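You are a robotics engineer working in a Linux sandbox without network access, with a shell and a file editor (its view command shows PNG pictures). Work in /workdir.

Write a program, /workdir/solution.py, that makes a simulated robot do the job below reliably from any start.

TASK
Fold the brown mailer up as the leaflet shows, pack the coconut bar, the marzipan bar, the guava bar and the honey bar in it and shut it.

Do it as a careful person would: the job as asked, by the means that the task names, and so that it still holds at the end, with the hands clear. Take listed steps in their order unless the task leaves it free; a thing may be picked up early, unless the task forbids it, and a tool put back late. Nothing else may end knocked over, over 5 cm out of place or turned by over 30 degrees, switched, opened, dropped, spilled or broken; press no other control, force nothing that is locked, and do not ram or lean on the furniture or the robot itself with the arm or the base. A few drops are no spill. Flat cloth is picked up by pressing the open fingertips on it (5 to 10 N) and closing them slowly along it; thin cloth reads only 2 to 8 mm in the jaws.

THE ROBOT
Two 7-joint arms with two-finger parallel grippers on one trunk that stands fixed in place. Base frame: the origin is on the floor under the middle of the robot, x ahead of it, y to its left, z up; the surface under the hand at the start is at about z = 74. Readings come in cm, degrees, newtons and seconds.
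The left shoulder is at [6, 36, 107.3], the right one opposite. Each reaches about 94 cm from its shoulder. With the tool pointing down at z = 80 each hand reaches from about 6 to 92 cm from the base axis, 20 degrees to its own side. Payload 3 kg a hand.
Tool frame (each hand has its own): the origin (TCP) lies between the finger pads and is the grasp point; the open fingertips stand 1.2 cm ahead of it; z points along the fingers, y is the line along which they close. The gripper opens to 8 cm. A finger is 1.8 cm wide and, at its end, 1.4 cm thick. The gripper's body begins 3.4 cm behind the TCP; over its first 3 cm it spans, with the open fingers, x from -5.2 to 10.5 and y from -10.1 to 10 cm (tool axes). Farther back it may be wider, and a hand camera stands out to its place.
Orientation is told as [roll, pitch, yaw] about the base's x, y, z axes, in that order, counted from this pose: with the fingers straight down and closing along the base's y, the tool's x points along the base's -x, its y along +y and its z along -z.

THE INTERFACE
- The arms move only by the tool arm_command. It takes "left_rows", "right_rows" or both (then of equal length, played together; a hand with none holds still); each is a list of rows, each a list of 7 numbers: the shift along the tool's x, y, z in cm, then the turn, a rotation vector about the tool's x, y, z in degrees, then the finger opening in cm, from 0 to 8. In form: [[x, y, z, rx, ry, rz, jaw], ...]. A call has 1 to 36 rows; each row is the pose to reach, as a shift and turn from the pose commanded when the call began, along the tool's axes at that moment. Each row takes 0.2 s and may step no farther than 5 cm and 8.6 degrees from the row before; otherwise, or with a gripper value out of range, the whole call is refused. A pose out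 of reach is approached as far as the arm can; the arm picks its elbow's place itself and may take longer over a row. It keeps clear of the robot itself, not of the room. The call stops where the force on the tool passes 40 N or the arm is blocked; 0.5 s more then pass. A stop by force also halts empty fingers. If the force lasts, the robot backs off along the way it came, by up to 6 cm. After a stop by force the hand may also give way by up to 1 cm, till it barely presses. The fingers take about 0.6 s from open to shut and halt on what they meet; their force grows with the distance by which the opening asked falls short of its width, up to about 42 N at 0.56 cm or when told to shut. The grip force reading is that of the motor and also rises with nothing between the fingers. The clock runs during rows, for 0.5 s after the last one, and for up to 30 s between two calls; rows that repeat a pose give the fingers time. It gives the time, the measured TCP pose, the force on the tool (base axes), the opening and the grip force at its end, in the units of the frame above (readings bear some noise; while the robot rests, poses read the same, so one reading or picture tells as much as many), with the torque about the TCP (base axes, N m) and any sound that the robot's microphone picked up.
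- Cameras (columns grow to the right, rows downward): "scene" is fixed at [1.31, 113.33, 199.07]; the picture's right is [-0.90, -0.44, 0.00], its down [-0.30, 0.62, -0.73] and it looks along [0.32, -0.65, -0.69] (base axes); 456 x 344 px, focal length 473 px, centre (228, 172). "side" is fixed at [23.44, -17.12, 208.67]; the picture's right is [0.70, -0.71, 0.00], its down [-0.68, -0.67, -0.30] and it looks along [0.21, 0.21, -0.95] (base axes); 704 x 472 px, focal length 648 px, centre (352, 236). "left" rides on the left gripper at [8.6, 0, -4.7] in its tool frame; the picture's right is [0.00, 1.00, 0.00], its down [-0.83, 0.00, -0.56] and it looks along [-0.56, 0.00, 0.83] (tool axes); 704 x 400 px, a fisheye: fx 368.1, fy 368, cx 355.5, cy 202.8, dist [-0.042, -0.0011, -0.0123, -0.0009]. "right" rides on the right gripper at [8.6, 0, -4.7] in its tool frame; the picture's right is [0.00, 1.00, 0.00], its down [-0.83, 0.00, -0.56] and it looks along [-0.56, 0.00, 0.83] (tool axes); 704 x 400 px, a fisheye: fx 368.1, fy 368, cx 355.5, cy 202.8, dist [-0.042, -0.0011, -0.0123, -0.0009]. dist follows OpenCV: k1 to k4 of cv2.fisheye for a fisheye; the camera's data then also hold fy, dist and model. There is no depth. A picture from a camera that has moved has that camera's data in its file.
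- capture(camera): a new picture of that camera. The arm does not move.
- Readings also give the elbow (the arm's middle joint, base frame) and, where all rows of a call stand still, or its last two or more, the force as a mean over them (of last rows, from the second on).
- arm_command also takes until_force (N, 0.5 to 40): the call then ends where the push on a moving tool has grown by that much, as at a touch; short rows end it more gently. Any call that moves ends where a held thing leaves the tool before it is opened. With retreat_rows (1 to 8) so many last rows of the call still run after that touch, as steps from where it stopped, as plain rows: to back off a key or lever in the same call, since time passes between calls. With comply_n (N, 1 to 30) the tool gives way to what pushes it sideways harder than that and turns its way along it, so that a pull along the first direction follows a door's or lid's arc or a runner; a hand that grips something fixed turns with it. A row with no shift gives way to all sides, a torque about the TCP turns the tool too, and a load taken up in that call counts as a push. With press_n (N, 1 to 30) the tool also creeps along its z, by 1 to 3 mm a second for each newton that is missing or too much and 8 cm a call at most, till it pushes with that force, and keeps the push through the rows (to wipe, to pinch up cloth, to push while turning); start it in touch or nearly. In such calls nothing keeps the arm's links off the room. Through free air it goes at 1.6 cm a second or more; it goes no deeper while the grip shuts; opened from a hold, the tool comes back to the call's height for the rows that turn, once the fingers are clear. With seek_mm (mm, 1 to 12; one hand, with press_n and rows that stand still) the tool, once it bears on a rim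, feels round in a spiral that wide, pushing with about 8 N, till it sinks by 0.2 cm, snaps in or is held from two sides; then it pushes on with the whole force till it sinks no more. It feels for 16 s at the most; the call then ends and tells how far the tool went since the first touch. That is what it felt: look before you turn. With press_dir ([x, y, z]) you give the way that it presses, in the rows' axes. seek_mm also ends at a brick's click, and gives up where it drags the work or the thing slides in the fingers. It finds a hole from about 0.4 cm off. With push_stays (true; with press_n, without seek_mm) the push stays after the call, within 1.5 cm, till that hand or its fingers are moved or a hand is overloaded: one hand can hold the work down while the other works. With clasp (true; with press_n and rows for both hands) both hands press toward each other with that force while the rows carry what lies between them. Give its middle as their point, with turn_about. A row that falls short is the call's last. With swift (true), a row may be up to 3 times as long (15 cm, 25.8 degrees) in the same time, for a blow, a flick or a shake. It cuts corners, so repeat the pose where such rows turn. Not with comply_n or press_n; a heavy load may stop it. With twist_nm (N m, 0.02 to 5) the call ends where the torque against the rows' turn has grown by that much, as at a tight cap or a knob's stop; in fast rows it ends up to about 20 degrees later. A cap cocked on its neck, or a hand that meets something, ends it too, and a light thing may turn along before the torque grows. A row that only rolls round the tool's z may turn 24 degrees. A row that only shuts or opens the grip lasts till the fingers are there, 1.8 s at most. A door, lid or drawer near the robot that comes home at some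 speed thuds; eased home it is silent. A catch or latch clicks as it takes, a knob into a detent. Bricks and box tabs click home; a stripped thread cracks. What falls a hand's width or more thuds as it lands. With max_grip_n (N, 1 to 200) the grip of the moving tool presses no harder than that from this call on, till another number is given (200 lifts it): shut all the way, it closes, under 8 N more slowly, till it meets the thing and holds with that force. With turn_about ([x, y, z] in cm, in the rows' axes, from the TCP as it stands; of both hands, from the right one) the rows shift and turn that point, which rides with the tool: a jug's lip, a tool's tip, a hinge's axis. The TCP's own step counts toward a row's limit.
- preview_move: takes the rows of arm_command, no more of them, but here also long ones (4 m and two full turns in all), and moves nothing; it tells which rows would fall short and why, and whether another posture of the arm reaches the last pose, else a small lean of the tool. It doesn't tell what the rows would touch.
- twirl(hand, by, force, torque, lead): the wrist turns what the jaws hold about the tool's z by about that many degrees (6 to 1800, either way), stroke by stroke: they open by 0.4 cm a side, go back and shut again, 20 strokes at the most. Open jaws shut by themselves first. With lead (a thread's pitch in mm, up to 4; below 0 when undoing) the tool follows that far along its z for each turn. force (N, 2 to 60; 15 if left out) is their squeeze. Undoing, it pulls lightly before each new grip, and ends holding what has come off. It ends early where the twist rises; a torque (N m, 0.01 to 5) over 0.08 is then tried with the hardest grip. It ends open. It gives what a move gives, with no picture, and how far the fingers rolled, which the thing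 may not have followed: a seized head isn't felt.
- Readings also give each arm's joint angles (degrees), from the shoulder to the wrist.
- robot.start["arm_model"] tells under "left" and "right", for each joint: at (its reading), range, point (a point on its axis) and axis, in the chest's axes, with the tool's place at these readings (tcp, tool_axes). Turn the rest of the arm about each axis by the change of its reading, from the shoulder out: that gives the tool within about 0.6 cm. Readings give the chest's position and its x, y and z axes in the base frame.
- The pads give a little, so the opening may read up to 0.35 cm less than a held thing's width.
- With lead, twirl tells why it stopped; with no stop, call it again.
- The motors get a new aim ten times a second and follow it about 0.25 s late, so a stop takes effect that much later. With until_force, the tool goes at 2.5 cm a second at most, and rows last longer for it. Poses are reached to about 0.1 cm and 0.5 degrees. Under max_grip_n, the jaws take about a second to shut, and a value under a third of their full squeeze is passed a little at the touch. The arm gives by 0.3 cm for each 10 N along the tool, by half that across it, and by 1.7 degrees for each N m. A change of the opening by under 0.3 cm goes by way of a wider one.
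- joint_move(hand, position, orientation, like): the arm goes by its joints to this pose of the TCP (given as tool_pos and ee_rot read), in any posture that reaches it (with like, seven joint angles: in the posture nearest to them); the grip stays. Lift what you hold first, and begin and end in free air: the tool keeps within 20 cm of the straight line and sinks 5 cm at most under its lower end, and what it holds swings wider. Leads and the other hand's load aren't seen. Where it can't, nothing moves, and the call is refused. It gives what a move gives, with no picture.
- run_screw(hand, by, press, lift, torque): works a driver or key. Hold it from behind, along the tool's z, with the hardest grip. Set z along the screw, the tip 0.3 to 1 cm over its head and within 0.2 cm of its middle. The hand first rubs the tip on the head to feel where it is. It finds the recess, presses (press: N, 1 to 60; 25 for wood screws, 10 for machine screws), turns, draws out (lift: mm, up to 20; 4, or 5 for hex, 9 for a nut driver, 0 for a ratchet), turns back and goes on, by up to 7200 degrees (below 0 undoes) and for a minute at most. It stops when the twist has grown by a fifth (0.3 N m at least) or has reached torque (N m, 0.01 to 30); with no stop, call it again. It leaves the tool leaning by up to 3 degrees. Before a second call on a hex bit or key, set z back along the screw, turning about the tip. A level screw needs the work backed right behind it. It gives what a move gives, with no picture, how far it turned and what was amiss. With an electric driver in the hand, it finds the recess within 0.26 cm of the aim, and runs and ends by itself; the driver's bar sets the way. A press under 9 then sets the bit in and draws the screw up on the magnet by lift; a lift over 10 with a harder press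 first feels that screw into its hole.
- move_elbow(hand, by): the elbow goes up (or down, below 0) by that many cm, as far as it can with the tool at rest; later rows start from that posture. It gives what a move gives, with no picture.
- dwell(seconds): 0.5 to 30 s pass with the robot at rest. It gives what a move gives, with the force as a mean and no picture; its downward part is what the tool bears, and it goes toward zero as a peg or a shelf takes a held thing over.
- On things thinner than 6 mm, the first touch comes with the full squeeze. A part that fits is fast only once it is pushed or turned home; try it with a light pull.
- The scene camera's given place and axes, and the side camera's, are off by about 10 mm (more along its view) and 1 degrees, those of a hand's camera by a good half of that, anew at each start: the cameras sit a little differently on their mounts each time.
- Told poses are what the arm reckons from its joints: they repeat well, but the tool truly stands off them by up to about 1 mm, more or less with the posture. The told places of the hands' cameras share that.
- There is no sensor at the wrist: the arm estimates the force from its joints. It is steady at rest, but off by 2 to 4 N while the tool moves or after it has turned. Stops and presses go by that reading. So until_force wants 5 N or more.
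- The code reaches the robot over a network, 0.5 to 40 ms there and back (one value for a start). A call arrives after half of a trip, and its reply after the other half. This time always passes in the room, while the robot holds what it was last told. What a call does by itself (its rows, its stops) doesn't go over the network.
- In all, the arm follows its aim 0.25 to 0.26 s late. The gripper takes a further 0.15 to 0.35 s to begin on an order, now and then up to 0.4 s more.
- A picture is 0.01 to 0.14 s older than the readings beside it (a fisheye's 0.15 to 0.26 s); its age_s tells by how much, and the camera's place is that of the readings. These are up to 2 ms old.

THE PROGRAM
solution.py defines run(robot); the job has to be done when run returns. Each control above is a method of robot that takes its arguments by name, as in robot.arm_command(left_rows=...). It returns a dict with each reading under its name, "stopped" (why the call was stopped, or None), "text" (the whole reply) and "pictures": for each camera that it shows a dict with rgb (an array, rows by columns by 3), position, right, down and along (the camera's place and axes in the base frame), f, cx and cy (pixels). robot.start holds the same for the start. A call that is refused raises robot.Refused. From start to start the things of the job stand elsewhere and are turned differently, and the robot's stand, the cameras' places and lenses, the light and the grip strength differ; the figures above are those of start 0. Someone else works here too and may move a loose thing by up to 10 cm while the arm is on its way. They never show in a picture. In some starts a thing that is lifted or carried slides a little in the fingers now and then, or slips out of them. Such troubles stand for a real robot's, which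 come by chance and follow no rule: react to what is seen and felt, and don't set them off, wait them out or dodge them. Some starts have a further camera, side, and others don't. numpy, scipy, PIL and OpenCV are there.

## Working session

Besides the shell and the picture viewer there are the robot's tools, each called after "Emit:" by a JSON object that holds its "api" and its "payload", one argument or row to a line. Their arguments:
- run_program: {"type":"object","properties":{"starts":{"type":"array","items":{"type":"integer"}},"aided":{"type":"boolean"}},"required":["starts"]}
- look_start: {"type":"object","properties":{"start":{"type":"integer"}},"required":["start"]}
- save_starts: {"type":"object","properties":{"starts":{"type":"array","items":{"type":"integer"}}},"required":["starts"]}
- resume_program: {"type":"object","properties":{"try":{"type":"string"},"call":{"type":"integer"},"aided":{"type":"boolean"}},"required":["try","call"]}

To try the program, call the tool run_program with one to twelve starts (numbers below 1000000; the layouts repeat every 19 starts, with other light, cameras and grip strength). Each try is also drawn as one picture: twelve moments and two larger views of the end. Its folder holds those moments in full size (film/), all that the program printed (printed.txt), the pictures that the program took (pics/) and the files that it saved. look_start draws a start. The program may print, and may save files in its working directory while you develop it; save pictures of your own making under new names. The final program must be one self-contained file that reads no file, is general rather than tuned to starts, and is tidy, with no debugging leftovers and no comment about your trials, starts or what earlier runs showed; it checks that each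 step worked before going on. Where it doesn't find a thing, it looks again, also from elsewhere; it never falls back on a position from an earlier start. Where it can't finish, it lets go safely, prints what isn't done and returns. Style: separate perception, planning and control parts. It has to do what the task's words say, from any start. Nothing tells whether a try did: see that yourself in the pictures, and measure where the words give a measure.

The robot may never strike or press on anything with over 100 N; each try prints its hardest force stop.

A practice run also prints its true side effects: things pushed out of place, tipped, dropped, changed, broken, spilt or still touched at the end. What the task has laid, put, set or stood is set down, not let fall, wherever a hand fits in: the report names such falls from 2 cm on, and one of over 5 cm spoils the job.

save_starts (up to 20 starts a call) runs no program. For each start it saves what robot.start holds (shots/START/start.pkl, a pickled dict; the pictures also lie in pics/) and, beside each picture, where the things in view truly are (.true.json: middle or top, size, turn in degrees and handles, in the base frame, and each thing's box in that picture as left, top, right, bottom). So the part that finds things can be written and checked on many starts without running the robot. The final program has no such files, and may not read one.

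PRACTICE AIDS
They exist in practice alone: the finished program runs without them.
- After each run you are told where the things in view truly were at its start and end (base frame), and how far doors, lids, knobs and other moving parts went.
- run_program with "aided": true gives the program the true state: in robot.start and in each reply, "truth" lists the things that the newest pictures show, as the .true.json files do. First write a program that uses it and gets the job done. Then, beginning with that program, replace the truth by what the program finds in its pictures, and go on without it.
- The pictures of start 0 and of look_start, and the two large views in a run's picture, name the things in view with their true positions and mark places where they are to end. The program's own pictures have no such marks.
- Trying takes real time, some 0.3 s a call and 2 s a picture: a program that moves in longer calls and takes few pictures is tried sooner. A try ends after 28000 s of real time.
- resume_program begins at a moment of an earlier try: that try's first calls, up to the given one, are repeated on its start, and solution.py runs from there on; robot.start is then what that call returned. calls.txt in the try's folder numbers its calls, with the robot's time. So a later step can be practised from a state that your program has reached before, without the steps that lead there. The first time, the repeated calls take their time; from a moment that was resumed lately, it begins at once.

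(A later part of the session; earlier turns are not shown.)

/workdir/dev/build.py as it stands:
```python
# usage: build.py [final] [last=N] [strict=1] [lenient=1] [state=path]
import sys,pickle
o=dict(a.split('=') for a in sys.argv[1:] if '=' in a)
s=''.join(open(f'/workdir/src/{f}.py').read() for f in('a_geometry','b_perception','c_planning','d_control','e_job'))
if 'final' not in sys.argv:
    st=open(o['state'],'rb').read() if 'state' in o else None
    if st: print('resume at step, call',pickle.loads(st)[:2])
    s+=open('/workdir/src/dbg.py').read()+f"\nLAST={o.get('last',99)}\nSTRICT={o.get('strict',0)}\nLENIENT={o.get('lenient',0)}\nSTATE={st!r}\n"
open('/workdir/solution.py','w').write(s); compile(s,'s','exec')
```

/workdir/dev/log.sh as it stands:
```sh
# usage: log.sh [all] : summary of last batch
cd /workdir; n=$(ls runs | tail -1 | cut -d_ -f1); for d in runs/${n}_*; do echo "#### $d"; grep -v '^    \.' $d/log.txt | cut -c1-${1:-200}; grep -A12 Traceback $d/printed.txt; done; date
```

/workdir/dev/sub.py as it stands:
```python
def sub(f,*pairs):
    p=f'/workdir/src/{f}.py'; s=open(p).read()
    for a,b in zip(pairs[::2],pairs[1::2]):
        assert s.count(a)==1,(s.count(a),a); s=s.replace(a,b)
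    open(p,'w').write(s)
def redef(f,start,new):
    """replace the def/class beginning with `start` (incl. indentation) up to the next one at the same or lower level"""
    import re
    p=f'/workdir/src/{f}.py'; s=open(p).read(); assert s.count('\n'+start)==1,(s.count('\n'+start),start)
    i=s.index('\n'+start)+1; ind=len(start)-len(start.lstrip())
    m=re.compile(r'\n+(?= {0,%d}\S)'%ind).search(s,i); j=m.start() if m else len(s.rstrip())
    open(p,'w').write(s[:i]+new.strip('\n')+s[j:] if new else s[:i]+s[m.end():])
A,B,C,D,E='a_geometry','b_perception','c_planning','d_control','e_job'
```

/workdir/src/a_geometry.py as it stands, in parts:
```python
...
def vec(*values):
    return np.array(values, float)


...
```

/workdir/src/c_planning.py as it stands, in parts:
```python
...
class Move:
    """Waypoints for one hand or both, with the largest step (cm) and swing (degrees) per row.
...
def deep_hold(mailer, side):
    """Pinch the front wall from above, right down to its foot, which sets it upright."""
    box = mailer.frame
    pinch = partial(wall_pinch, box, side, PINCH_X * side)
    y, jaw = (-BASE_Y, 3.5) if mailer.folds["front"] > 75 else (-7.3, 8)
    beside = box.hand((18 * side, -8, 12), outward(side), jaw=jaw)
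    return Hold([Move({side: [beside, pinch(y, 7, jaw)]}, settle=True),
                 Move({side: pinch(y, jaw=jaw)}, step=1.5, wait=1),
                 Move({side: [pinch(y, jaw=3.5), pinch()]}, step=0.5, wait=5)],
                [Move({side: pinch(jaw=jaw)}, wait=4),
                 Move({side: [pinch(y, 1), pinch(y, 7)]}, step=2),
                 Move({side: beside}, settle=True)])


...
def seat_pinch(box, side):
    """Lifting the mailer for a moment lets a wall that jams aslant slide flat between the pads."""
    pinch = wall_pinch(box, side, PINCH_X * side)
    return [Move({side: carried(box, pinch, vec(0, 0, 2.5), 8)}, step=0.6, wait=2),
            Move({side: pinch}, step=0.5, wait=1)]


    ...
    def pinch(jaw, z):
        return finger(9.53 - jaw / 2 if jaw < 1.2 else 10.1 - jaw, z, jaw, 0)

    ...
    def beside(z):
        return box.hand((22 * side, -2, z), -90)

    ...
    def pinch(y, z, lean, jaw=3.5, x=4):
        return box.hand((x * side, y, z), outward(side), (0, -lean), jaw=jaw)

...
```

View /workdir/v/o.png

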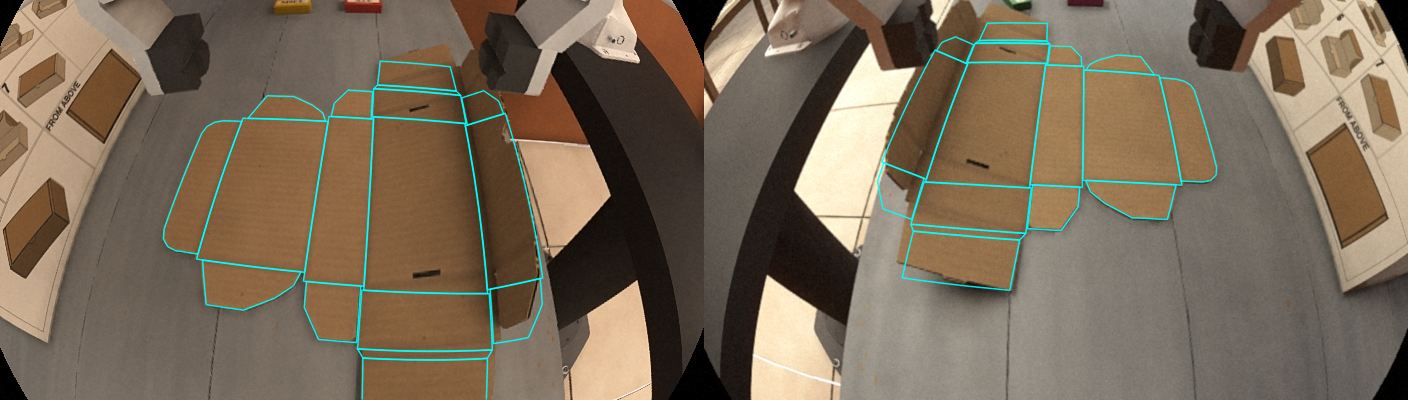

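```bash
cd /workdir && python3 - <<'EOF'
exec(open('/workdir/dev/sub.py').read())
sub(C,'''                [Move({side: pinch(jaw=jaw)}, wait=4),
                 Move({side: [pinch(y, 1), pinch(y, 7)]}, step=2),
                 Move({side: beside}, settle=True)])''','''                [Move({side: [pinch(jaw=gap) for gap in (1, 2, 3, 4, 8)]}, wait=3),
                 Move({side: [pinch(-7.3, 1, 8), pinch(-7.3, 7, 8)]}, step=2),
                 Move({side: beside._replace(jaw=8)}, settle=True)])''','vec(0, 0, 2.5), 8)}, step=0.6','vec(0, 0, 4.2), 16)}, step=0.8')
EOF
python3 dev/build.py last=14 strict=1
```

```text
(no output)
```

Emit:
{"api": "run_program", "payload": {
  "starts": [0,16],
  "aided": true
}}

```text
start 0: the program ran to its end; ended at 378 s after 186 calls; force stops 0; side effects: parcel left back ear is still touched; picture: runs/059_start0/film.png
truly, at the start (base frame, cm): brown mailer middle [46.9, 6.9, 74.1], turned -70.0 degrees; coconut bar middle [59.1, 29.3, 74.8], turned 174.0 degrees; brown mailer inside top [47.3, 7.1, 74.3], turned -70.0 degrees; marzipan bar middle [47.0, 33.0, 74.8], turned 114.0 degrees; guava bar middle [51.0, -27.0, 74.8], turned 122.0 degrees; honey bar middle [74.7, -16.6, 74.8], turned -131.0 degrees; brown mailer left back ear middle [49.8, 20.5, 74.1], turned to 0.0 degrees (shut 90.0, open 0.0); brown mailer left lid wing middle [57.5, 22.0, 74.1], turned to 0.0 degrees (shut 90.0, open 0.0); brown mailer left inner wall middle [40.7, 23.6, 74.1], turned to 0.0 degrees (shut 90.0, open 0.0); brown mailer left wall top middle [41.6, 21.1, 74.1], turned to 0.0 degrees (shut 90.0, open 0.0); brown mailer left outer wall middle [42.6, 18.5, 74.1], turned to -0.0 degrees (shut 90.0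, open 0.0); brown mailer right inner wall middle [53.1, -9.7, 74.1], turned to 0.0 degrees (shut 90.0, open 0.0); brown mailer right wall top middle [52.2, -7.2, 74.1], turned to 0.0 degrees (shut 90.0, open 0.0); brown mailer left front ear middle [35.8, 15.3, 74.1], turned to -0.0 degrees (shut 90.0, open 0.0); brown mailer back wall middle [54.0, 9.6, 74.1], turned to -0.0 degrees (shut 90.0, open 0.0); brown mailer lid middle [61.0, 12.2, 74.1], turned to -0.0 degrees (shut 90.0, open 0.0)
truly, at the end (base frame, cm): brown mailer middle [49.4, -0.6, 75.4], turned -91.0 degrees; coconut bar middle [58.4, 33.5, 74.8], turned -179.0 degrees; brown mailer inside top [49.8, -0.6, 75.6], turned -91.0 degrees; marzipan bar middle [47.0, 33.0, 74.8], turned 114.0 degrees; guava bar middle [51.3, -32.5, 74.8], turned 0.0 degrees; honey bar middle [63.0, -32.4, 74.8], turned -180.0 degrees; brown mailer left back ear middle [52.5, 9.5, 76.4], turned to 78.8 degrees (shut 90.0, open 0.0); brown mailer left outer wall middle [49.7, 11.6, 74.2], turned to 7.8 degrees (shut 90.0, open 0.0); brown mailer left front ear middle [44.7, 9.8, 77.3], turned to 78.8 degrees (shut 90.0, open 0.0); brown mailer left wall top middle [49.7, 14.4, 74.2], turned to 1.2 degrees (shut 90.0, open 0.0); brown mailer left lid wing middle [54.7, 11.0, 84.0], turned to -0.2 degrees (shut 90.0, open 0.0); brown mailer left inner wall middle [49.8, 17.1, 74.3], turned to 1.2 degrees (shut 90.0, open 0.0); brown mailer back wall middle [54.5, -0.4, 77.9], turned to 91.6 degrees (shut 90.0, open 0.0); brown mailer front wall middle [42.7, -0.2, 77.3], turned to 50.2 degrees (shut 90.0, open 0.0); brown mailer lid middle [54.4, 0.6, 85.3], turned to -1.4 degrees (shut 90.0, open 0.0); brown mailer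 tuck flap middle [54.4, 1.5, 92.3], turned to 0.2 degrees (shut 90.0, open 0.0)
truly, parts that move: brown mailer left back ear turns from 90 (shut) to 0 (open) degrees: 0 at the start, -3.1 to 154.1 on the way, 78.8 at the end; brown mailer left lid wing turns from 90 (shut) to 0 (open) degrees: 0 at the start, -0.2 to 0.1 on the way, -0.2 at the end; brown mailer left inner wall turns from 90 (shut) to 0 (open) degrees: 0 at the start, 0 to 9 on the way, 1.2 at the end; brown mailer left wall top turns from 90 (shut) to 0 (open) degrees: 0 at the start, -0.4 to 10.1 on the way, 1.2 at the end; brown mailer left outer wall turns from 90 (shut) to 0 (open) degrees: -0 at the start, -0 to 64.9 on the way, 7.8 at the end; brown mailer right inner wall turns from 90 (shut) to 0 (open) degrees: 0 at the start, 0 to 110.8 on the way, 96.7 at the end; brown mailer right wall top turns from 90 (shut) to 0 (open) degrees: 0 at the start, 0 to 91.2 on the way, 46.4 at the end; brown mailer left front ear turns from 90 (shut) to 0 (open) degrees: -0 at the start, -0 to 165.1 on the way, 78.8 at the end

start 16: the program ran to its end; ended at 406 s after 206 calls; force stops 2, the hardest at 40 N; side effects: none; picture: runs/059_start16/film.png
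truly, at the start (base frame, cm): brown mailer middle [39.9, -3.6, 74.1], turned -33.0 degrees; coconut bar middle [32.7, 22.7, 74.8], turned -132.0 degrees; brown mailer inside top [40.1, -3.3, 74.3], turned -33.0 degrees; marzipan bar middle [64.5, 25.0, 74.8], turned -175.0 degrees; guava bar middle [45.0, -50.2, 74.8], turned -98.0 degrees; honey bar middle [45.5, -23.9, 74.8], turned 11.0 degrees; brown mailer right front ear middle [45.8, -16.2, 74.1], turned to -0.0 degrees (shut 90.0, open 0.0); brown mailer right inner wall middle [54.9, -13.2, 74.1], turned to 0.0 degrees (shut 90.0, open 0.0); brown mailer right wall top middle [52.6, -11.8, 74.1], turned to 0.0 degrees (shut 90.0, open 0.0); brown mailer right outer wall middle [50.3, -10.3, 74.1], turned to -0.0 degrees (shut 90.0, open 0.0); brown mailer tuck flap middle [51.8, 15.0, 74.1], turned to -0.0 degrees (shut 90.0, open 0.0); brown mailer lid middle [48.0, 9.0, 74.1], turned to -0.0 degrees (shut 90.0, open 0.0); brown mailer front wall middle [35.8, -10.0, 74.1], turned to 0.0 degrees (shut 90.0, open 0.0); brown mailer left lid wing middle [39.3, 14.7, 74.1], turned to 0.0 degrees (shut 90.0, open 0.0); brown mailer right lid wing middle [56.9, 3.5, 74.1], turned to 0.0 degrees (shut 90.0, open 0.0); brown mailer back wall middle [44.0, 2.8, 74.1], turned to -0.0 degrees (shut 90.0, open 0.0)
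truly, at the end (base frame, cm): brown mailer middle [44.9, -2.0, 74.1], turned -89.0 degrees; coconut bar middle [40.1, 33.0, 74.8], turned 0.0 degrees; brown mailer inside top [45.3, -2.0, 74.3], turned -89.0 degrees; marzipan bar middle [60.1, 33.0, 74.8], turned 180.0 degrees; guava bar middle [45.0, -50.2, 74.8], turned -98.0 degrees; honey bar middle [44.0, -33.0, 74.8], turned 0.0 degrees; brown mailer left outer wall middle [44.6, 10.2, 75.0], turned to 19.5 degrees (shut 90.0, open 0.0); brown mailer left wall top middle [44.6, 12.8, 75.9], turned to 1.2 degrees (shut 90.0, open 0.0); brown mailer left back ear middle [48.8, 8.2, 77.1], turned to 75.0 degrees (shut 90.0, open 0.0); brown mailer left inner wall middle [44.5, 15.3, 76.9], turned to 1.3 degrees (shut 90.0, open 0.0); brown mailer left front ear middle [39.6, 8.2, 77.3], turned to 69.6 degrees (shut 90.0, open 0.0); brown mailer left lid wing middle [54.0, 8.7, 83.2], turned to -0.1 degrees (shut 90.0, open 0.0); brown mailer back wall middle [51.0, -1.8, 76.4], turned to 65.4 degrees (shut 90.0, open 0.0); brown mailer front wall middle [38.2, -2.1, 76.0], turned to 50.2 degrees (shut 90.0, open 0.0); brown mailer lid middle [54.2, -1.8, 83.1], turned to -1.0 degrees (shut 90.0, open 0.0); brown mailer right inner wall middle [45.1, -12.6, 79.6], turned to 58.9 degrees (shut 90.0, open 0.0)
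truly, parts that move: brown mailer right front ear turns from 90 (shut) to 0 (open) degrees: -0 at the start, -0 to 164.1 on the way, 80.8 at the end; brown mailer right inner wall turns from 90 (shut) to 0 (open) degrees: 0 at the start, 0 to 110 on the way, 58.9 at the end; brown mailer right wall top turns from 90 (shut) to 0 (open) degrees: 0 at the start, 0 to 90.5 on the way, 46.6 at the end; brown mailer right outer wall turns from 90 (shut) to 0 (open) degrees: -0 at the start, -0 to 90 on the way, 88.8 at the end; brown mailer tuck flap turns from 90 (shut) to 0 (open) degrees: -0 at the start, -0 to 0.4 on the way, 0.4 at the end; brown mailer lid turns from 90 (shut) to 0 (open) degrees: -0 at the start, -1.2 to 10 on the way, -1 at the end; brown mailer front wall turns from 90 (shut) to 0 (open) degrees: 0 at the start, 0 to 101.8 on the way, 50.2 at the end; brown mailer left lid wing turns from 90 (shut) to 0 (open) degrees: 0 at the start, -0.1 to 0.2 on the way, -0.1 at the end
```

```bash
cd /workdir && sh dev/log.sh 200 | sed '/== 0/,/== 3/d'
```

```text
#### runs/059_start0
  look 85 q=0.79 0s moved [0.0,0.1,-0.2] err [0.0,0.1,-0.2]
  look 99 q=0.91 1s moved [-0.0,0.6,0.3] err [-0.0,0.0,-0.1] F=51(49) B=21(23)
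== 4 raise the back wall call 99 t=183
  look 109 q=0.95 0s moved [-0.1,-0.1,-0.3] err [-0.1,0.1,-0.2] F=48(49) B=66(23)
== 5 fold the ears on the right call 109 t=207
  look 126 q=0.79 0s moved [0.1,0.1,-0.2] err [0.1,0.1,0.1] rfe=84(84) rbe=85(156)
== 6 raise the flap on the right call 126 t=251
  look 135 q=0.70 0s moved [0.2,0.2,-0.2] err [0.1,0.1,-0.1] ro=30(29)
== 7 fold the ears on the left call 135 t=267
  look 151 q=0.71 0s moved [0.1,0.2,-0.6] err [0.1,0.1,-0.1] lfe=85(84) lbe=85(154)
== 8 raise the flap on the left call 151 t=309
  look 160 q=0.79 0s moved [0.1,0.1,-0.2] err [0.0,0.1,0.2] lbe=85(79) lo=29(29)
== 9 lock the right wall call 160 t=325
  !! 174 ['stopped in row 3 (right hand): the held thing left the tool']
  look 184 q=0.34 1s moved [-1.1,-0.7,3.1] err [-1.7,-0.9,3.3] F=89(50) lfe=85(79) lbe=85(79) lo=28(8) ro=83(89) rt=89(46) ri=89(97)
TROUBLE the mailer does not look as it should
  folds lbe=79 lo=8 ri=97 rt=46 lfe=79 B=92 rfe=89 ro=89 rbe=89 F=50
#### runs/059_start16
  look 106 q=0.78 0s moved [0.0,0.1,-0.2] err [-0.2,0.1,-0.2]
  look 120 q=0.93 1s moved [0.1,0.6,-0.9] err [-0.1,-0.0,0.1] F=50(50) B=22(23)
== 4 raise the back wall call 120 t=212
  look 129 q=0.94 1s moved [-0.0,0.0,-0.2] err [-0.1,0.1,-0.1] F=49(50) B=66(23)
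== 5 fold the ears on the right call 129 t=235
  look 146 q=0.76 0s moved [-0.0,-0.0,0.2] err [-0.1,-0.0,0.1] rfe=84(84) rbe=85(156)
== 6 raise the flap on the right call 146 t=278
  look 155 q=0.74 0s moved [0.1,0.1,0.9] err [-0.1,-0.0,0.6] rbe=85(80) ro=29(29)
== 7 fold the ears on the left call 155 t=294
  look 171 q=0.75 0s moved [-0.1,0.0,0.0] err [-0.0,-0.0,-0.0] lfe=85(84) lbe=85(156) rbe=85(79)
== 8 raise the flap on the left call 171 t=336
  look 180 q=0.76 0s moved [-0.1,0.0,-0.1] err [-0.1,-0.1,-0.1] lbe=85(80) lo=29(29) rbe=85(79)
== 9 lock the right wall call 180 t=353
  !! 193 ['stopped in row 3 (right hand): the held thing left the tool']
  look 204 q=0.27 1s moved [0.5,-1.7,1.6] err [-1.5,-1.8,0.3] F=89(50) B=89(65) lfe=85(70) lbe=85(75) lo=29(20) rfe=89(81) ro=0(89) rt=89(47) ri=89(59)
TROUBLE the mailer does not look as it should
  folds rfe=81 ri=59 rt=47 ro=89 F=50 B=65 rbe=89 lbe=75 lo=20 lfe=70
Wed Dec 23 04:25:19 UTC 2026
```

```bash
cd /workdir && for r in 059_start0 059_start16; do sed -n '/== 9/,$p' runs/$r/log.txt | grep '^    ' | cut -c5-140; done; cat dev/s4.py | cut -c1-220; sed -n '33,$p' dev/s3.py | cut -c1-220;  tail -n +12 runs/022_start0/log.txt | cut -c1-170 | head -16
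```

```text
.161/0 l[-1,1,0]j0.00 r[2,1,1]j0.26 [-0.0,-0.1,-0.2] 
.162/1 l[-1,-1,6]j0.00 r[0,1,3]j0.26 [-0.0,-0.1,-0.2] 
.163/2 l[-3,3,13]j0.00 r[0,1,4]j0.26 [-0.0,-0.1,-0.2] lo=14 ro=15
.164/0 l[-1,2,13]j0.00 r[0,0,-1]j7.96 [-0.0,-0.1,-0.2] F=83
.165/1 l[-2,1,14]j0.00 r[2,1,-2]j7.96 [-0.0,-0.1,-0.2] B=91
.166/2 l[-2,3,13]j0.00 r[2,1,-1]j7.96 [-0.0,-0.1,-0.2] L=-1
.167/0 l[-3,2,14]j0.00 r[0,-2,0]j0.00 [-0.0,-0.1,-0.2] 
.168/1 l[-2,1,13]j0.00 r[2,-2,0]j0.00 [-0.0,-0.1,-0.2] lo=16 ri=6 rt=7 ro=86
.169/2 l[1,2,14]j0.00 r[1,-2,2]j4.07 [-0.0,-0.1,-0.2] ri=11 rt=78 rfe=90 ro=90 rbe=90
.170/3 l[0,2,13]j0.00 r[1,-2,4]j3.59 [-0.0,-0.1,-0.2] ri=20 rt=89
.171/4 l[-1,2,13]j0.00 r[-1,-2,4]j3.19 [-0.0,-0.1,-0.2] ri=40
.172/5 l[-1,2,13]j0.00 r[-2,-2,4]j2.60 [-0.0,-0.1,-0.2] ri=58 rt=91
.173/6 l[-1,2,12]j0.00 r[-5,-2,2]j2.24 [-0.0,-0.1,-0.2] ri=66 ro=88
.175/7 l[-3,0,16]j0.00 r[-1,-1,3]j1.78 [-0.0,-0.1,-0.2] lo=7 ri=92 rt=73 lfe=81
.176/8 l[0,0,15]j0.00 r[-2,-2,1]j1.52 [-0.0,-0.1,-0.2] ri=100 rt=71
.177/9 l[0,1,14]j0.00 r[-3,-2,1]j1.14 [-0.0,-0.1,-0.2] ri=104
.178/10 l[0,1,15]j0.00 r[-1,-2,1]j0.92 [0.1,-0.1,-0.2] ri=111 rt=69
.179/11 l[-2,1,15]j0.00 r[-3,-2,0]j1.14 [0.1,-0.1,-0.2] ri=107
.180/12 l[0,1,15]j0.00 r[2,-8,21]j1.12 [0.1,-0.1,-0.2] 
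.181/13 l[-1,0,15]j0.00 r[-1,0,4]j3.06 [0.1,-0.1,-0.2] ri=97
.182/14 l[-2,1,11]j0.00 r[-2,-2,1]j3.04 [0.5,0.1,-0.2] rt=46 lfe=79 F=50
.183/0 l[-1,1,11]j0.00 r[0,-1,-2]j8.01 [0.5,0.1,-0.2] 
.181/0 l[-1,-3,-1]j0.00 r[0,0,9]j0.27 [0.0,-0.0,0.1] 
.182/1 l[-3,-4,7]j0.00 r[-1,2,6]j0.27 [0.0,-0.0,0.1] 
.183/2 l[-2,1,13]j0.00 r[0,1,7]j0.27 [0.0,-0.0,0.1] ro=12 lo=12
.184/0 l[-3,1,14]j0.00 r[-1,2,-1]j7.98 [0.0,-0.0,0.1] F=84
.185/1 l[-3,1,13]j0.00 r[0,1,-1]j7.98 [0.0,-0.0,0.1] B=91
.186/2 l[-2,0,14]j0.00 r[-2,1,0]j7.98 [0.0,-0.0,0.1] L=-1
.187/0 l[-1,-1,13]j0.00 r[2,-2,0]j0.00 [0.1,-0.0,0.1] ro=14
.188/1 l[0,-2,15]j0.00 r[2,-2,0]j0.00 [0.0,-0.0,0.1] ri=6 rt=7 ro=87 lo=15
.189/2 l[0,-2,13]j0.00 r[0,0,2]j4.10 [0.0,-0.0,0.1] rfe=89 ri=10 rt=81 ro=89 rbe=89
.190/3 l[1,-1,13]j0.00 r[-1,-2,3]j3.69 [0.0,-0.0,0.1] ri=22 rt=89
.191/4 l[-1,-1,12]j0.00 r[2,-2,0]j3.27 [0.0,-0.0,0.1] ri=44 ro=88
.192/5 l[-2,-2,13]j0.00 r[-1,-1,3]j2.58 [0.0,-0.0,0.1] ri=59
.194/6 l[-1,-1,16]j0.00 r[1,-4,0]j2.13 [0.0,0.1,0.1] ri=76 rt=83 lbe=81 lo=11 lfe=80
.195/7 l[0,0,16]j0.00 r[-2,-2,0]j1.79 [0.0,0.1,0.1] ri=82
.196/8 l[-1,-1,15]j0.00 r[-4,-2,1]j1.67 [0.1,0.1,-0.3] ri=84
.197/9 l[0,-1,15]j0.00 r[-5,-1,2]j1.52 [0.1,0.1,-0.3] ri=90 rt=78
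.198/10 l[-1,-2,14]j0.00 r[2,-1,1]j0.95 [0.1,0.1,-0.3] ri=110 rt=70 ro=90
.199/11 l[-2,-1,16]j0.00 r[-2,-1,0]j1.22 [0.1,0.1,-0.3] ri=106
.200/12 l[-1,-2,12]j0.00 r[2,-7,23]j1.22 [0.1,0.1,-0.3] 
.201/13 l[0,-1,13]j0.00 r[0,-2,2]j3.00 [0.1,0.1,0.1] ri=97 rt=68
.202/14 l[-2,0,1]j0.00 r[1,-3,-1]j3.00 [2.0,0.1,1.3] rfe=81 ri=59 rt=47 B=65 lbe=75 lo=20 lfe=70
.203/0 l[-2,0,0]j0.00 r[-1,-1,-1]j8.02 [2.0,0.1,1.3] F=50
def pack(b, F, bars):
    for k, (c, yaw) in enumerate(bars):
        if c is None: continue
        s = -1 if c[1] > F.o[1] else 1; h = hand(s); col = -1 if k < 2 else 1; back = k % 2 == 0
        G = Frame(c[0], c[1], (yaw + 180) % 180 - 180)
        off = -.7 if back else 0; lean = (0, -8 if back else 0); z = .72 if back else .5
        P = lambda z, j: G.at((0, off, z), -90, lean, jaw=j)
        Q = lambda y, z, j=0: F.at((3.3 * col, y + off, z + .3), -90, lean, jaw=j)
        b.go(**{h: [F.at((s * 20, -4, 20), -90, jaw=8), P(21, 8), P(5, 8)]}, sync=True)
        t = tr(b.last)[('coconut', 'marzipan', 'guava', 'honey')[k] + ' bar']; print(t['centre']); G = Frame(*t['centre'][:2], (t['yaw'] + 180) % 180 - 180)
        b.go(**{h: [P(5, 8), P(z, 8)]}, v=2, hold=1); b.go(**{h: P(z, 0)}, hold=2); rep(b, F, 'bar')
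        y = 1.1 if back else -2.6
        b.go(**{h: [P(21, 0), F.at((s * 18, -4, 20), -90), Q(y - 2 * back, 9), Q(y - 2 * back, 3)]}, sync=True)
        b.go(**{h: [Q(y, z + .15)] + ([] if back else [Q(-1.25, z + .15)])}, v=.6); y = y if back else -1.25
        b.go(**{h: Q(y, z)}, hold=1); rep(b, F, 'set')
        b.go(**{h: Q(y, z, 6.5)}, hold=3); b.go(**{h: [Q(y, 2.5, 6.5), Q(y - 2 * back, 3, 6.5)]}, v=1.5)
        if k == 1:
            N = lambda x, z: F.at((x, .4, z), -90, (0, -9), (0, 1.4), 0)
            b.go(**{h: [N(-1, 3.3)]}, hold=3); b.go(**{h: [N(.5, 3.3), N(.5, 1.15), N(-1.45, 1.15), N(0, 1.15), N(0, 3.3)]}, v=.8); rep(b, F, 'nudged')
        b.go(**{h: F.at((3.3 * col, -2, 10), -90, (0, -8))}, hold=2); b.snap(h)
        print({n: (np.round(F.inv(t['centre']), 1).tolist(), t['yaw']) for n, t in tr(b.last).items() if n.endswith('bar')})
        if k % 2: b.go(**{h: F.at((s * 24, -5, 14), -90)})

def crease_tuck(b, F):
    P = lambda y, z, x=5.5: F.at((x, y, z), 0, (25, 0), (.9, -4), 8)
    arc = lambda a: P(*(V(3.4, 14.6) + 3.5 * cs(90 + a) + .15 * cs(a)))
    b.go(right=[F.at((24, -2, 22), 0, jaw=8), P(7, 21.5), P(7, 18.2)], sync=True)
    for A in ([0, 15, 30, 45], [60, 75, 90, 108]):
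        b.go(right=[arc(a) for a in A], v=.7, hold=1); rep(b, F, A[-1])
    b.snap('right'); b.go(right=[arc(70), arc(30), P(5, 20), P(8, 20, 20)], v=2); rep(b, F, 'tuck')
def crease_wing(b, F, s):
    h = hand(s); P = lambda x, y, j, z=10.5: F.at((s * x, y, z), 90 * s - 90, (55 * s, 0), (0, s * (j / 2 + .7)), j)
    def arc(e, j):
        n = cs(e - 90); p = 3 * cs(e) + (.15 + np.abs(n) @ V(.52, .7)) * n
        return P(8.7 + p[0], 5.15 - p[1], j)
    b.go(**{h: [P(20, 7.5, 0, 14), P(12.2, 7.5, 0)]}, sync=True); rep(b, F, 'behind')
    b.go(**{h: [arc(e, 0) for e in range(0, 61, 15)] + [arc(60, j) for j in np.linspace(1, 5, 5)]}, v=.8, hold=1); rep(b, F, 60)
    b.go(**{h: [arc(e, 5) for e in range(75, 136, 15)] + [P(6.5, 3, 2.6), P(6.5, 4.3, 0)]}, v=.6, hold=3); rep(b, F, 'pinch'); b.snap(h)
    b.go(**{h: P(6.5, .2, 8)}, hold=4); b.go(**{h: [P(13, .2, 8, 13)]}); rep(b, F, 'wing'); b.snap(h)
def shut(b, F):
    W = lambda z: F.at((10.1, -3.8, z), 0, (12, 0), (0, -4.7), 8)
    b.go(right=[F.at((20, -5, 14), 0), W(9), W(6)], sync=True); b.go(right=W(4.45), v=.3, hold=1); rep(b, F, 'held')
    b.go(left=(None, None, 3), hold=2); b.go(left=[wall_grip(F, -1, -7.3, z=7, y=-6, jaw=3), F.at((-20, -8, 13), -180)], sync=True); crease_wing(b, F, -1)
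    def lid(a, out=0, x=-6.8):
        e = V(5.15, 5.03) + 4.5 * cs(90 + a) + (.15 + out) * cs(a)
        return F.at((x, *e), -180, (-np.interp(a, [40, 65], [52, 33]), 0), (.9, -1.4), 0)
    b.go(left=[lid(0, 2.5, -14), lid(0, 2.5)], sync=True)
    for A in ([0, 10, 20, 30], [40, 50, 60, 70]):
        b.go(left=[lid(a) for a in A], v=.5, w=4); rep(b, F, A[-1])
    b.snap('left', 'right')
    T = lambda y, z=5.5: F.at((5.5, y, z), -90, (0, -15), (-.9, 4.7), 8)
    b.go(right=[W(7), F.at((20, -10, 9), -45), T(-11)], sync=True); rep(b, F, 'front'); b.snap('right')
    def both(t):
        r = abs(9.72 + 4.3 * np.exp(1j * np.radians(t))); o = np.degrees(np.angle(9.72 + 4.3 * np.exp(1j * np.radians(t))))
        pol = np.degrees(np.arccos(1.4 / r))
        return lid(pol - o), T(5.15 - r * cs(pol)[1] + .1)
    for A in ([45, 55, 65, 75], [85, 95, 105]):
        b.go(left=[both(t)[0] for t in A], right=[both(t)[1] for t in A], v=.5); rep(b, F, A[-1])
    b.snap('left', 'right')
    b.go(left=[lid(a) for a in (65, 73)], v=.2); rep(b, F, 'in')
    b.go(left=[lid(a) for a in (80, 90)], right=[T(-6), T(-9)], v=.3); rep(b, F, 90)
    b.go(left=lid(90, -.4), v=.2, hold=2); rep(b, F, 'pressed'); b.snap('left', 'right')
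    b.go(left=lid(90, 8)); rep(b, F, 'free'); b.last = b.r.dwell(seconds=5); rep(b, F, 'free'); b.snap('left', 'right')
    def flap(a):
        t = np.interp(a, [30, 70], [35, 25])
        return P(*(V(9.85, .15) + 10.4 * cs(a) + .15 * cs(a - 90) - 2 * cs(90 - t)), t)
    b.go(**{o: [g(dz=.5), g(dz=8.5, pitch=36)], h: [P(24, 9, 20), P(22.5, 4.2)]}, v=2, w=7); rep(b, F, 'lifted')
    b.go(**{h: P(18.9, 4.2)}, v=1.5); rep(b, F, 'under')
    b.go(**{o: g(dz=.6), h: flap(33)}, v=1, w=5); b.go(**{o: g(dz=-.2)}, v=.25); rep(b, F, 'down')
    b.go(**{h: [flap(a) for a in (42, 51, 60, 70)]}, v=1); rep(b, F, 'raised')
    b.go(**{h: [flap(55), flap(42), P(21, 7, 25), P(22, 11, 5)]}, v=2.5, sync=True); rep(b, F, 'off')
def vpress(b, F, s):
    h = hand(s); P = lambda y, z: F.at((s * 9.9, y, z), 45 * s - 90, (s * 12, 0), (0, 0), 0)
    def on(a, d):
        u, w = 3.3, 4.05 - d; c, n = cs(90 - a)
        return P(5.15 - (u * c - w * n) - 1.3, .15 + u * n + w * c)
    b.go(**{h: [F.at((s * 16, -2, 11), 45 * s - 90), P(2.9, 7)]}, sync=True); b.snap(h)
    b.go(**{h: on(60, .3)}, v=.5); rep(b, F, 'touch')
    b.go(**{h: [on(a, .3) for a in (70, 80, 91)]}, v=.4, hold=1); rep(b, F, 'erect')
    b.go(**{h: P(0, 3.2)}, v=.3, hold=1); rep(b, F, 'seated'); b.snap(h)
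def roll(b, F, s):
    h = hand(s)
    def P(x, z, jaw=8, pad=False): return F.at((s * x, -1, z), -90, (0, -5), (0, s * (jaw / 2 + (0 if pad else 1.4))), jaw)
    flap = lambda a: P(*(V(9.85, -.85) + 10.4 * cs(a) + .15 * cs(a - 90)), 0)
    b.go(**{h: [P(21.5, 11, 0), P(21.2, 1.2, 0)]}, sync=True); rep(b, F, 'beside')
    b.go(**{h: [flap(a) for a in (12, 18, 27, 35, 45, 55, 65, 75, 85, 93)]}, v=1); rep(b, F, 93)
    def over(a):
        x, z = V(9.5, 5.1) + 4.3 * cs(a) + .15 * cs(a - 90)
        return P(x, z, 9.3 - x)
    b.go(**{h: [over(a) for a in (105, 120, 135, 150, 165, 178)]}, v=.5, hold=1); rep(b, F, 178)
    for j, z in ((3.6, 4.25), (3.2, 3.3), (2.6, 2.5), (2.2, 2.45), (1.8, 2.45), (1.45, 2.5), (1.1, 2.5), (.8, 2.5)):
        b.go(**{h: P(9.53 - j / 2 if j < 1.2 else 10.1 - j, z, j, True)}, v=.3, hold=2); rep(b, F, j)
    b.go(**{h: P(8.95, 2.5, 1.15, True)}, hold=2); b.go(**{h: P(8.95, .1, 1.15, True)}, v=.25, hold=1); rep(b, F, 'pressed')
    b.go(**{h: (None, None, 3)}, hold=2); b.go(**{h: [b.up(h, 7), F.at((s * 22, -5, 12), -90)]}, sync=True); rep(b, F, 'open')
#16 grip lf[-3,-3,8]j0.26e31 rf[2,2,0]j0.24e-20|[0.1,-0.0,0.1] y0 t0| F=90 lo=1 rbe=80 rfe=84 ri=1 ro=29 rt=1
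#18 let go lf[0,-2,1]j2.97e32 rf[0,2,4]j0.26e-20|[0.1,-0.0,0.1] y0 t0| B=58 F=89 rbe=80 rfe=84 ri=1 ro=29 rt=1
#20 fe lf[0,0,1]j7.96e32 rf[1,2,3]j0.26e-20|[0.1,-0.0,0.1] y0 t0| B=58 F=89 lfe=162 lo=1 rbe=80 rfe=84 ri=1 ro=29 rt=1
#21 behind lf[0,-1,2]j7.96e43 rf[1,2,3]j0.26e-20|[0.1,-0.0,0.1] y0 t0| F=89 lbe=-1 lfe=83 lo=1 rfe=84 ro=29 rt=1
#22 be1 lf[-1,0,2]j7.96e44 rf[2,1,2]j0.26e-20|[0.1,-0.0,0.1] y0 t0| F=89 lbe=68 lfe=83 lo=1 rbe=80 rfe=84 ro=29 rt=1
#23 beside lf[0,0,0]j7.96e29 rf[1,1,2]j0.26e-20|[0.1,-0.0,0.1] y0 t0| F=89 lbe=32 rbe=80 rfe=84 ri=1 ro=29 rt=1
#24 be2 lf[-1,0,1]j7.96e17 rf[0,0,2]j0.26e-20|[0.1,0.1,0.1] y0 t0| F=89 lbe=157 lfe=83 rfe=84 ro=29 rt=1
#25 ears lf[2,1,0]j0.00e28 rf[0,2,1]j0.26e-20|[0.1,-0.0,0.1] y0 t0| B=56 F=89 rbe=80 rfe=84 ri=1 ro=29 rt=1
#26 lifted lf[-1,-1,2]j0.00e32 rf[3,2,0]j0.26e-13|[0.1,-0.4,6.7] y0 t22| B=57 F=33 rbe=80 rfe=84 ri=1 ro=29 rt=1
#27 under lf[0,-1,0]j0.00e31 rf[2,1,0]j0.26e-13|[0.1,-0.3,6.7] y0 t21| F=33 lbe=80 rbe=80 rfe=84 ri=1 ro=29 rt=1
#29 down lf[-1,0,0]j0.00e31 rf[4,0,11]j0.26e-20|[0.2,0.1,0.1] y-1 t0| F=90 lbe=80 lfe=83 li=9 lo=22 lt=10 rbe=80 rfe=84 ro=28 rt=1
#30 raised lf[-2,-1,0]j0.00e29 rf[3,0,11]j0.26e-20|[0.2,0.1,-0.0] y0 t0| F=90 lbe=80 lfe=87 li=6 lo=64 lt=7 rbe=80 rfe=84 ro=28 rt=1
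#31 off lf[-1,-2,1]j0.00e32 rf[3,0,10]j0.24e-20|[0.1,0.1,-0.0] y0 t0| B=57 F=90 li=1 lo=28 lt=1 rbe=80 rfe=84 ri=1 ro=28 rt=1
#34 touch lf[-1,-2,6]j0.00e25 rf[2,3,8]j0.26e-20|[0.1,0.1,-0.0] y0 t0| F=89 lbe=80 lfe=83 li=1 lo=28 lt=1 rfe=84 ro=28 rt=1
#35 erect lf[0,-2,6]j0.00e25 rf[0,3,6]j0.26e-20|[0.1,0.1,-0.0] y0 t0| F=89 lbe=82 lfe=83 li=1 lo=28 lt=1 rbe=80 rfe=84 ro=28
#36 seated lf[-1,2,10]j0.00e25 rf[2,3,8]j0.26e-20|[0.1,0.1,-0.0] y0 t0| F=89 lbe=81 lfe=83 li=1 lo=19 lt=1 rbe=78 rfe=84 ro=15
```

```bash
cd /workdir && wc src/*.py
```

```text
  184   897  7051 src/a_geometry.py
  263  1522 13086 src/b_perception.py
  548  3093 25495 src/c_planning.py
  134   605  6069 src/d_control.py
   79   740  5852 src/dbg.py
  291  1054 11914 src/e_job.py
 1499  7911 69467 total
```

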